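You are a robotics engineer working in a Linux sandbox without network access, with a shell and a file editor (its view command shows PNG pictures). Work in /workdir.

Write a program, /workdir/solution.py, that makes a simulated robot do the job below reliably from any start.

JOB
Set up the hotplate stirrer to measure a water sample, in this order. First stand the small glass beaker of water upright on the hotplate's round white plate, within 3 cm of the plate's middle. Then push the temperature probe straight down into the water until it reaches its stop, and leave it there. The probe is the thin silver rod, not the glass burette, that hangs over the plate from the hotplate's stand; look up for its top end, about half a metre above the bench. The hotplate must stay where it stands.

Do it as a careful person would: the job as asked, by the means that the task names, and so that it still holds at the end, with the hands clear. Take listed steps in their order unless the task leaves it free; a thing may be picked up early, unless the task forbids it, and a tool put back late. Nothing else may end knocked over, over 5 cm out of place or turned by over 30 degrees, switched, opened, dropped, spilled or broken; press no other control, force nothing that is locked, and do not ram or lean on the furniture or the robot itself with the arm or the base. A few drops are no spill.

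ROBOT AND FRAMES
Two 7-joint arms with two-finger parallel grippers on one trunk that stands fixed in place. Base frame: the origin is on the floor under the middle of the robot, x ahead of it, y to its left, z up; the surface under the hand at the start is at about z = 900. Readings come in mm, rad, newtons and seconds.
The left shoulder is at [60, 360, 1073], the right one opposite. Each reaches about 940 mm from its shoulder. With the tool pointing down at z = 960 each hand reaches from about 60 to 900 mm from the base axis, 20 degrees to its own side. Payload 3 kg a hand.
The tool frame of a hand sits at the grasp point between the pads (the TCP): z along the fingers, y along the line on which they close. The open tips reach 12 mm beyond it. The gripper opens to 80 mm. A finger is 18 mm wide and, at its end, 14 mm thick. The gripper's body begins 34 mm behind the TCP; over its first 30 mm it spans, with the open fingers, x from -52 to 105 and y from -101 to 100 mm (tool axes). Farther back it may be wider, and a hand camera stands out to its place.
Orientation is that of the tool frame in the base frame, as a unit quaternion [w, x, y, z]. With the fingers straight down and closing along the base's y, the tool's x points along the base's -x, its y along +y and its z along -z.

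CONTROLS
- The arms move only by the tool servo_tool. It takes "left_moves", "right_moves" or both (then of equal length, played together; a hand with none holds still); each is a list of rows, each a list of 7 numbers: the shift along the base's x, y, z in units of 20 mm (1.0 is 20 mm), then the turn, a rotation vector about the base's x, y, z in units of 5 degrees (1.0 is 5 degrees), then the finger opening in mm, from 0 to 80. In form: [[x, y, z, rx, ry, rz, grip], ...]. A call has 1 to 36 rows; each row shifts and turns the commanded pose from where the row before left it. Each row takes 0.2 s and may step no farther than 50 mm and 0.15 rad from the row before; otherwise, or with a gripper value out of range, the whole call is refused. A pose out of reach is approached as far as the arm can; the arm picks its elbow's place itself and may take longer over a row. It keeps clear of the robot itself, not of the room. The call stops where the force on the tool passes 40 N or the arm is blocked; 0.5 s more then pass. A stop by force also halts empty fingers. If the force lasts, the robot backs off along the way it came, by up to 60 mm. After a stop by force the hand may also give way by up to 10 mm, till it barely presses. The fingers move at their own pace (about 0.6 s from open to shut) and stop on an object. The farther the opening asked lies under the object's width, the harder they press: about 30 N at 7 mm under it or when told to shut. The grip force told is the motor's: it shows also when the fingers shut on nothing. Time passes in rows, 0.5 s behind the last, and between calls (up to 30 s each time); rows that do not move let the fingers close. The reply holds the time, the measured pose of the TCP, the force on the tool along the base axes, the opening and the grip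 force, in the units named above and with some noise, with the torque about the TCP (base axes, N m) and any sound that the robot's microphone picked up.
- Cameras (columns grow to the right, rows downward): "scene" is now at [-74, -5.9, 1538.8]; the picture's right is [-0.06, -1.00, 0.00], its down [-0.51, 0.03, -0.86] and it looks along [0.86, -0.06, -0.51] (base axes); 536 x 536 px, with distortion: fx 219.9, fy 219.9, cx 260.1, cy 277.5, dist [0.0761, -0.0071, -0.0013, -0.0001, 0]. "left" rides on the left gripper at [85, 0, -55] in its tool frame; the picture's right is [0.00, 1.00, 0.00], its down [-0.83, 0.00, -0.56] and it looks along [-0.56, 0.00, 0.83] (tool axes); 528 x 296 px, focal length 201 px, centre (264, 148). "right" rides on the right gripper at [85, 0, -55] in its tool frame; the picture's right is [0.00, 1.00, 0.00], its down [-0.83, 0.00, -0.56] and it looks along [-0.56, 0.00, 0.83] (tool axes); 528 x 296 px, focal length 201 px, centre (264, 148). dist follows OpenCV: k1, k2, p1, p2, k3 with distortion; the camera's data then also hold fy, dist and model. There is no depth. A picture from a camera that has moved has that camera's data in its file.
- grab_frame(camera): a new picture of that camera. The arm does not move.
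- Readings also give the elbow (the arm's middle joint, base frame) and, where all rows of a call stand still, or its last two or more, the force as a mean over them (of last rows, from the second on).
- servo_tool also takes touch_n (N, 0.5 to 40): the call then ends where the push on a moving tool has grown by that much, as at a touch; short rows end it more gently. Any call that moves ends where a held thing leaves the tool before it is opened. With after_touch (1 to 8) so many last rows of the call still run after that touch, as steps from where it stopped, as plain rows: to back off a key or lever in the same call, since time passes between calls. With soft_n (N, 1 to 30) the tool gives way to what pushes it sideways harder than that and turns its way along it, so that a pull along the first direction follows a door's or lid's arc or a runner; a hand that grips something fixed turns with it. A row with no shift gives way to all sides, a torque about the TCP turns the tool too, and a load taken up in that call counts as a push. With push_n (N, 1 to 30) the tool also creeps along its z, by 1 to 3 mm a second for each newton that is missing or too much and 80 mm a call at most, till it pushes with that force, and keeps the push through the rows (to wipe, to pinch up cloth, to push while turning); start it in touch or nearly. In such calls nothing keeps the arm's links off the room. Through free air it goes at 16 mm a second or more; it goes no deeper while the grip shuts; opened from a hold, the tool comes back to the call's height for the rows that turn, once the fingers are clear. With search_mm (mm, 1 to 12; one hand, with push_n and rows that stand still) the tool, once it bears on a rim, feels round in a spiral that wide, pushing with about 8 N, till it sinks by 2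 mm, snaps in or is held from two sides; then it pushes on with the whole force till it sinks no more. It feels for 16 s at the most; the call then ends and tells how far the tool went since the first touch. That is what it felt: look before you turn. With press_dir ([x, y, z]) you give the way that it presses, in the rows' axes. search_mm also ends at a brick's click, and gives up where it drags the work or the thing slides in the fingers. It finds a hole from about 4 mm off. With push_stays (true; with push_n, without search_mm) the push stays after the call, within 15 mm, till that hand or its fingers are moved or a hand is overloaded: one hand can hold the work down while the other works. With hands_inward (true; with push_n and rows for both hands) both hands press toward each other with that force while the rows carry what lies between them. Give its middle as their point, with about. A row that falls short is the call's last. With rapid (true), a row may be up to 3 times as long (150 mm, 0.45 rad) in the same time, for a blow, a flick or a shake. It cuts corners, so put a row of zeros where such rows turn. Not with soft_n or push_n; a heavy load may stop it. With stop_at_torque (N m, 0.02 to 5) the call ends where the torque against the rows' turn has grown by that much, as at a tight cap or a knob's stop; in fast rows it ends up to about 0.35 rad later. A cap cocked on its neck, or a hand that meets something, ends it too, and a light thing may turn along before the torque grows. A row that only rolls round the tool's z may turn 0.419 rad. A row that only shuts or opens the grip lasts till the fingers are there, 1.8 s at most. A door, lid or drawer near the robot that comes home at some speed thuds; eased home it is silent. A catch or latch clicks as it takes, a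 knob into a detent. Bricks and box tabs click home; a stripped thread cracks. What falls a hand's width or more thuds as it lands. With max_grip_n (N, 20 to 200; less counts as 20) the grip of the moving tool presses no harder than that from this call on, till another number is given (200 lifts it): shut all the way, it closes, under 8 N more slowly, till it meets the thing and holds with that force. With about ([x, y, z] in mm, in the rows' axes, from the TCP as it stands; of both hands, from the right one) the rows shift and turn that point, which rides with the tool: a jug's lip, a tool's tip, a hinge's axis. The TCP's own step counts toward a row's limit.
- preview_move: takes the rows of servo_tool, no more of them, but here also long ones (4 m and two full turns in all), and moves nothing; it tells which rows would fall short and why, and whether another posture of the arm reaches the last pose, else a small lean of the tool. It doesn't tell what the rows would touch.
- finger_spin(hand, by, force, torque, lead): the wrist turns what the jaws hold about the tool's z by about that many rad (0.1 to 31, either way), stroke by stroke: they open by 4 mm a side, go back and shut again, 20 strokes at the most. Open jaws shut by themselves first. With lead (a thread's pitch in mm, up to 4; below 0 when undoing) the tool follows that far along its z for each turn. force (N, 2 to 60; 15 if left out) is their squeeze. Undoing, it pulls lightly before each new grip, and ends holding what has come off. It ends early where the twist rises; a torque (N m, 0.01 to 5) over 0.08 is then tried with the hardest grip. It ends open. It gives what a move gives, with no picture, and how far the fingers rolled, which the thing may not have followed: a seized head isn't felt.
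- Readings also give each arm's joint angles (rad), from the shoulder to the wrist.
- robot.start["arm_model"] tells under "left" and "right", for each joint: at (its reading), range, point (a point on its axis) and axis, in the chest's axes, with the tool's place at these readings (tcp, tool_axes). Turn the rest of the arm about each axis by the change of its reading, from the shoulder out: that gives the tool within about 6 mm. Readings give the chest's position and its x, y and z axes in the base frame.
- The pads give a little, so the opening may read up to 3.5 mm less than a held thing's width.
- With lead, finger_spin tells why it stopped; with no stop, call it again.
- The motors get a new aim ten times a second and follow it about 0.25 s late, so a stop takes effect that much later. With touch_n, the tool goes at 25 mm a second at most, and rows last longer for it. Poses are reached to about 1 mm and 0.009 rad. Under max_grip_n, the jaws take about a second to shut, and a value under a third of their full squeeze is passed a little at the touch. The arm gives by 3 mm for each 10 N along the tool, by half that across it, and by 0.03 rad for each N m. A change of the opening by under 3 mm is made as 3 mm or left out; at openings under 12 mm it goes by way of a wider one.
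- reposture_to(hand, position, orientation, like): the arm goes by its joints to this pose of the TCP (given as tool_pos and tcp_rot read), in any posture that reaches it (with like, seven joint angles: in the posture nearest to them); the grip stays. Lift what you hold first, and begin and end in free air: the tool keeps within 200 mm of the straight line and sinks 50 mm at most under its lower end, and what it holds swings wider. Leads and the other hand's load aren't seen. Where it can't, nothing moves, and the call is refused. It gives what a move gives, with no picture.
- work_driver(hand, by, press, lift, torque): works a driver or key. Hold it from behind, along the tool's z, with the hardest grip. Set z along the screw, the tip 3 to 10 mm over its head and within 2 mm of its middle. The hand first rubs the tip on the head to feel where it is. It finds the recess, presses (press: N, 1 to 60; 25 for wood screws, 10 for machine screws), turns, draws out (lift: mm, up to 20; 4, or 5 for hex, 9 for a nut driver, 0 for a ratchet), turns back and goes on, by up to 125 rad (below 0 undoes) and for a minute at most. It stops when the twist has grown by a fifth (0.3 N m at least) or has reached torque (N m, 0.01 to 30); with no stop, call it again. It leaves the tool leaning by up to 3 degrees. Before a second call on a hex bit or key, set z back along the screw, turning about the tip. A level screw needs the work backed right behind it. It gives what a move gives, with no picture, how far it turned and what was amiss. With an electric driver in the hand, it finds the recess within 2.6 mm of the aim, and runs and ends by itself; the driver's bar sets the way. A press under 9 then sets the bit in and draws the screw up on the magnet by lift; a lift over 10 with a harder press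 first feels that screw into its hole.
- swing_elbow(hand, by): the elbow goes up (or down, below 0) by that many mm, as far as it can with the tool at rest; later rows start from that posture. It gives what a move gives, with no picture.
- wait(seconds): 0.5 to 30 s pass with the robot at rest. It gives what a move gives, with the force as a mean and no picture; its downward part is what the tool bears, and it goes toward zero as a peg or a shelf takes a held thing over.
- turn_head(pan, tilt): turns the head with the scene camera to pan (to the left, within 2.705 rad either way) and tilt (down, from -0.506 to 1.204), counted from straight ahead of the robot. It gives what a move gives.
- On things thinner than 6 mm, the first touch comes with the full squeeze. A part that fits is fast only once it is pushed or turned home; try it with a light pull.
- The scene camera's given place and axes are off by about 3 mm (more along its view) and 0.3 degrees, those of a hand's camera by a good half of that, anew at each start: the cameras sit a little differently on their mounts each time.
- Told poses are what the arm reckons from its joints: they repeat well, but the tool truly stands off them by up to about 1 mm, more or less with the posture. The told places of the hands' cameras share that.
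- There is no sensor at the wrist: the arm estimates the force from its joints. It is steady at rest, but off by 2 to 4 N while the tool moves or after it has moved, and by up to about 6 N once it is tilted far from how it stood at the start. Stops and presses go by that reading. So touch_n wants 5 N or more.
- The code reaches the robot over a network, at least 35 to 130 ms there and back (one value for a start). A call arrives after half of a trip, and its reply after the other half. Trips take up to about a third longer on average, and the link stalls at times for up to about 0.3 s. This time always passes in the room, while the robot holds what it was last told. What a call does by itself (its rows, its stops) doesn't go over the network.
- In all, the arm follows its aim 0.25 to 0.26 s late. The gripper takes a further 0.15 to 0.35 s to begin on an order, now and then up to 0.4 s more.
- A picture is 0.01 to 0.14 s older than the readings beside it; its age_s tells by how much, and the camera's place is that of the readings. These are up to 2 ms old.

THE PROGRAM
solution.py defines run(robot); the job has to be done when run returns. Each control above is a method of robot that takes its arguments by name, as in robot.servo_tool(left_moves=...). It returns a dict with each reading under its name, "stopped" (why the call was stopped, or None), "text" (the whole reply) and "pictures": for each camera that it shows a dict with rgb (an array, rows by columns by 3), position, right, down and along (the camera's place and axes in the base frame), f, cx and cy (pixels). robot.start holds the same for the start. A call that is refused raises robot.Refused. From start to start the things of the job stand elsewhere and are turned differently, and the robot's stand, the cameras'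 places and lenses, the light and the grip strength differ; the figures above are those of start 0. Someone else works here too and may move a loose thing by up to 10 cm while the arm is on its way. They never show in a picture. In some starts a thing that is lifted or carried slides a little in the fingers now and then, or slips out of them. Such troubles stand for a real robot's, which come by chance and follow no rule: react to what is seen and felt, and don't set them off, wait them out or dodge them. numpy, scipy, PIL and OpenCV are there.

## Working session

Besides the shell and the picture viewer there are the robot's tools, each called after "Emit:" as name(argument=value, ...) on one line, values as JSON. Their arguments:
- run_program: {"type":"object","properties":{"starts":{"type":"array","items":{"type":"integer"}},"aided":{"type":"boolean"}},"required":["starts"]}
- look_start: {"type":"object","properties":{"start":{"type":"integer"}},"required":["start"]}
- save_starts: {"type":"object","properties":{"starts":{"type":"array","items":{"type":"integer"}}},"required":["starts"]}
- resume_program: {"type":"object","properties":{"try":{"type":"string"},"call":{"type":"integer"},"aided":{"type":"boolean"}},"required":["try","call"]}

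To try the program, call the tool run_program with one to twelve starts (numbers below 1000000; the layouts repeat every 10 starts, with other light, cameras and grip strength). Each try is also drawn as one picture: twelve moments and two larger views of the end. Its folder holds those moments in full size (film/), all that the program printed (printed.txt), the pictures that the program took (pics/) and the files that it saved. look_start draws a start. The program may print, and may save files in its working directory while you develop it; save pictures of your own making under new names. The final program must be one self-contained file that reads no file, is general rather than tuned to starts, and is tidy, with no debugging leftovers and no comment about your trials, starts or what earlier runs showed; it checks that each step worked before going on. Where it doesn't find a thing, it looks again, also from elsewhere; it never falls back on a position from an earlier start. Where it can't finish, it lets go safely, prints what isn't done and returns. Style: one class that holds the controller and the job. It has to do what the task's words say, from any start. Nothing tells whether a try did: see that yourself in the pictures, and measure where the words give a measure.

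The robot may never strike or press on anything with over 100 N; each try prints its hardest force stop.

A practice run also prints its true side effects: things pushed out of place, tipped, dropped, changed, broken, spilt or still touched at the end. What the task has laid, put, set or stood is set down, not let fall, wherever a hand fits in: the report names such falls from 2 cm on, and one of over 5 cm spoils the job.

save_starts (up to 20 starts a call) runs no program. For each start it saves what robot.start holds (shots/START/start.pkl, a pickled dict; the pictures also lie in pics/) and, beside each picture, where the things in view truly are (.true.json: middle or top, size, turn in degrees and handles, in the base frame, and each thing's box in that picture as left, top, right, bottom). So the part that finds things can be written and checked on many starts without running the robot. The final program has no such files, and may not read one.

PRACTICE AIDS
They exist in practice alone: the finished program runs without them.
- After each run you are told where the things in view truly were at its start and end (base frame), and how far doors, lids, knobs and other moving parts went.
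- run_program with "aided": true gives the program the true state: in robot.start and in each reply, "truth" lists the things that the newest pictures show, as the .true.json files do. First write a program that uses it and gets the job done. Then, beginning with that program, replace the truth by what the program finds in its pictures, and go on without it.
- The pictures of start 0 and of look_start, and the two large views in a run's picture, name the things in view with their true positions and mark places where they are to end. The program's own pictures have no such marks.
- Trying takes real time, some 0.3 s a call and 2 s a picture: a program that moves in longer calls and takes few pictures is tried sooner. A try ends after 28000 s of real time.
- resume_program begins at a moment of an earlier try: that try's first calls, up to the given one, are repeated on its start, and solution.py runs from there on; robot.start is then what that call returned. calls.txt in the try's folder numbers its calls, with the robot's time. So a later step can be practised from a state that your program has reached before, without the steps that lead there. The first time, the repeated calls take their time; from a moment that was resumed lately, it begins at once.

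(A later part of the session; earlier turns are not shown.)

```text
truly, at the end (base frame, mm): small glass beaker middle [675.0, 79.0, 1019.0], turned -158.0 degrees; round hot plate top [663.0, 71.0, 983.0], turned -90.0 degrees; temperature probe middle [680.0, 82.0, 1242.0], slid to 108.0 (shut 0.0, open 108.0); burette middle [654.0, 73.0, 1278.0], turned -90.0 degrees; round flask middle [463.0, -131.0, 1017.0], turned 123.0 degrees; burette valve middle [662.0, 54.0, 1150.0], turned to 0.0 degrees (shut 0.0, open 180.0); stir knob middle [533.0, 53.0, 951.0], turned to 0.0 degrees (shut 0.0, open 270.0); heat knob middle [533.0, 119.0, 951.0], turned to 0.0 degrees (shut 0.0, open 270.0); hotplate power switch middle [598.0, -14.0, 930.0], turned to 0.0 degrees (shut 0.0, open 24.0); small separating funnel middle [384.0, 223.0, 923.0], turned -93.0 degrees; hotplate stirrer middle [639.0, 79.0, 1180.0], turned -90.0 degrees
truly, parts that move: temperature probe slides from 0 (shut) to 108 (open) mm: 0 at the start, 0 to 108 on the way, 108 at the end; mantle knob turns from 0 (shut) to 270 (open) degrees: 0 at the start, 0 to 0 on the way, 0 at the end; burette valve turns from 0 (shut) to 180 (open) degrees: 0 at the start, 0 to 0 on the way, 0 at the end; stir knob turns from 0 (shut) to 270 (open) degrees: 0 at the start, 0 to 0 on the way, 0 at the end; heat knob turns from 0 (shut) to 270 (open) degrees: 0 at the start, 0 to 0 on the way, 0 at the end; hotplate power switch turns from 0 (shut) to 24 (open) degrees: 0 at the start, 0 to 0 on the way, 0 at the end; pear funnel stopcock turns from 0 (shut) to 90 (open) degrees: 90 at the start, 90 to 90 on the way, 90 at the end; top stirrer drawer unit drawer slides from 0 (shut) to 475 (open) mm: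 0 at the start, 0 to 0 on the way, 0 at the end
The plate's middle is at x 662, y 71.
The beaker stands 15 mm from the plate's middle and 5 mm from the probe's line.
The finger went 109.1 mm down from the probe's top.
The beaker stands 15 mm from the plate's middle and 5 mm from the probe's line.
Done: the beaker stands on the plate and the probe is down at its stop.

start 861234: the program ran to its end; ended at 83 s after 59 calls; force stops 0; side effects: none; picture: runs/031_start861234/film.png
truly, at the start (base frame, mm): small glass beaker middle [425.0, 98.0, 936.0], turned 62.0 degrees; round hot plate top [663.0, 71.0, 983.0], turned -90.0 degrees; temperature probe middle [680.0, 82.0, 1350.0], slid to 0.0 (shut 0.0, open 108.0); mantle knob middle [572.0, -303.0, 964.0], turned to 0.0 degrees (shut 0.0, open 270.0); heating mantle middle [655.0, -262.0, 974.0], turned -90.0 degrees; small glass beaker middle [605.0, -460.0, 936.0], turned -94.0 degrees; round flask middle [463.0, -131.0, 1017.0], turned 123.0 degrees; glass plate middle [673.0, -259.0, 903.0], turned -90.0 degrees; burette middle [654.0, 73.0, 1278.0], turned -90.0 degrees
truly, at the end (base frame, mm): small glass beaker middle [673.0, 80.0, 1019.0], turned 67.0 degrees; round hot plate top [663.0, 72.0, 983.0], turned -90.0 degrees; temperature probe middle [680.0, 82.0, 1242.0], slid to 108.0 (shut 0.0, open 108.0); burette middle [654.0, 73.0, 1278.0], turned -90.0 degrees; round flask middle [463.0, -131.0, 1017.0], turned 123.0 degrees; burette valve middle [662.0, 54.0, 1150.0], turned to 0.0 degrees (shut 0.0, open 180.0); stir knob middle [533.0, 53.0, 951.0], turned to 0.0 degrees (shut 0.0, open 270.0); heat knob middle [533.0, 119.0, 951.0], turned to 0.0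 degrees (shut 0.0, open 270.0); hotplate power switch middle [598.0, -14.0, 930.0], turned to 0.0 degrees (shut 0.0, open 24.0); small separating funnel middle [384.0, 223.0, 923.0], turned -93.0 degrees; hotplate stirrer middle [639.0, 79.0, 1180.0], turned -90.0 degrees
truly, parts that move: temperature probe slides from 0 (shut) to 108 (open) mm: 0 at the start, 0 to 108 on the way, 108 at the end; mantle knob turns from 0 (shut) to 270 (open) degrees: 0 at the start, 0 to 0 on the way, 0 at the end; burette valve turns from 0 (shut) to 180 (open) degrees: 0 at the start, 0 to 0 on the way, 0 at the end; stir knob turns from 0 (shut) to 270 (open) degrees: 0 at the start, 0 to 0 on the way, 0 at the end; heat knob turns from 0 (shut) to 270 (open) degrees: 0 at the start, 0 to 0 on the way, 0 at the end; hotplate power switch turns from 0 (shut) to 24 (open) degrees: 0 at the start, 0 to 0 on the way, 0 at the end; pear funnel stopcock turns from 0 (shut) to 90 (open) degrees: 90 at the start, 90 to 90 on the way, 90 at the end; top stirrer drawer unit drawer slides from 0 (shut) to 475 (open) mm: 0 at the start, 0 to 0 on the way, 0 at the end
The plate's middle is at x 662, y 70.
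The beaker stands 13 mm from the plate's middle and 7 mm from the probe's line.
The finger went 109.2 mm down from the probe's top.
The beaker stands 14 mm from the plate's middle and 6 mm from the probe's line.
Done: the beaker stands on the plate and the probe is down at its stop.

start 972347: the program ran to its end; ended at 90 s after 59 calls; force stops 0; side effects: none; picture: runs/031_start972347/film.png
truly, at the start (base frame, mm): small glass beaker middle [490.0, -111.0, 936.0], turned -96.0 degrees; round hot plate top [713.0, -179.0, 983.0], turned -90.0 degrees; temperature probe middle [730.0, -168.0, 1350.0], slid to 0.0 (shut 0.0, open 108.0); plastic stopper middle [645.0, 333.0, 1109.0], turned -90.0 degrees; nozzle cap middle [619.0, 433.0, 1035.0], turned -40.0 degrees; stoppered tube middle [645.0, 333.0, 1007.0], turned -90.0 degrees; dispensing bottle middle [619.0, 433.0, 960.0], turned -40.0 degrees; volumetric flask middle [584.0, 251.0, 967.0], turned -16.0 degrees; volumetric flask middle [643.0, 258.0, 966.0], turned -42.0 degrees; volumetric flask middle [509.0, 224.0, 969.0], turned -50.0 degrees; volumetric flask middle [692.0, 259.0, 965.0], turned -8.0 degrees; long test tube rack middle [712.0, 321.0, 940.0], turned 0.0 degrees; volumetric flask middle [574.0, 172.0, 969.0], turned -29.0 degrees; volumetric flask middle [518.0, 176.0, 967.0], turned -3.0 degrees; volumetric flask middle [627.0, 169.0, 970.0], turned 5.0 degrees; glass stopper middle [664.0, 714.0, 1099.0], turned 110.0 degrees
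truly, at the end (base frame, mm): small glass beaker middle [723.0, -170.0, 1019.0], turned -98.0 degrees; round hot plate top [713.0, -178.0, 983.0], turned -90.0 degrees; temperature probe middle [730.0, -168.0, 1242.0], slid to 108.0 (shut 0.0, open 108.0); plastic stopper middle [645.0, 333.0, 1109.0], turned -90.0 degrees; burette middle [704.0, -177.0, 1278.0], turned -90.0 degrees; nozzle cap middle [619.0, 433.0, 1035.0], turned -40.0 degrees; stoppered tube middle [645.0, 333.0, 1007.0], turned -90.0 degrees; round flask middle [513.0, -381.0, 1017.0], turned 123.0 degrees; burette valve middle [712.0, -196.0, 1150.0], turned to 0.0 degrees (shut 0.0, open 180.0); dispensing bottle middle [619.0, 433.0, 960.0], turned -40.0 degrees; stir knob middle [583.0, -197.0, 951.0], turned to 0.0 degrees (shut 0.0, open 270.0); volumetric flask middle [584.0, 251.0, 967.0], turned -16.0 degrees; volumetric flask middle [643.0, 258.0, 966.0], turned -42.0 degrees; heat knob middle [583.0, -131.0, 951.0], turned to 0.0 degrees (shut 0.0, open 270.0); volumetric flask middle [509.0, 224.0, 969.0], turned -50.0 degrees; volumetric flask middle [692.0, 259.0, 965.0], turned -8.0 degrees
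truly, parts that move: temperature probe slides from 0 (shut) to 108 (open) mm: 0 at the start, 0 to 108 on the way, 108 at the end; burette valve turns from 0 (shut) to 180 (open) degrees: 0 at the start, 0 to 0 on the way, 0 at the end; stir knob turns from 0 (shut) to 270 (open) degrees: 0 at the start, 0 to 0 on the way, 0 at the end; heat knob turns from 0 (shut) to 270 (open) degrees: 0 at the start, 0 to 0 on the way, 0 at the end; pear funnel stopcock turns from 0 (shut) to 90 (open) degrees: 90 at the start, 90 to 90 on the way, 90 at the end; top stirrer drawer unit drawer slides from 0 (shut) to 475 (open) mm: 0 at the start, 0 to 0 on the way, 0 at the end; hotplate power switch turns from 0 (shut) to 24 (open) degrees: 0 at the start, 0 to 0 on the way, 0 at the end; mantle knob turns from 0 (shut) to 270 (open) degrees: 0 at the start, 0 to 0 on the way, 0 at the end
The plate's middle is at x 711, y -179.
The beaker stands 13 mm from the plate's middle and 7 mm from the probe's line.
The finger went 109.6 mm down from the probe's top.
The beaker stands 14 mm from the plate's middle and 6 mm from the probe's line.
Done: the beaker stands on the plate and the probe is down at its stop.
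```

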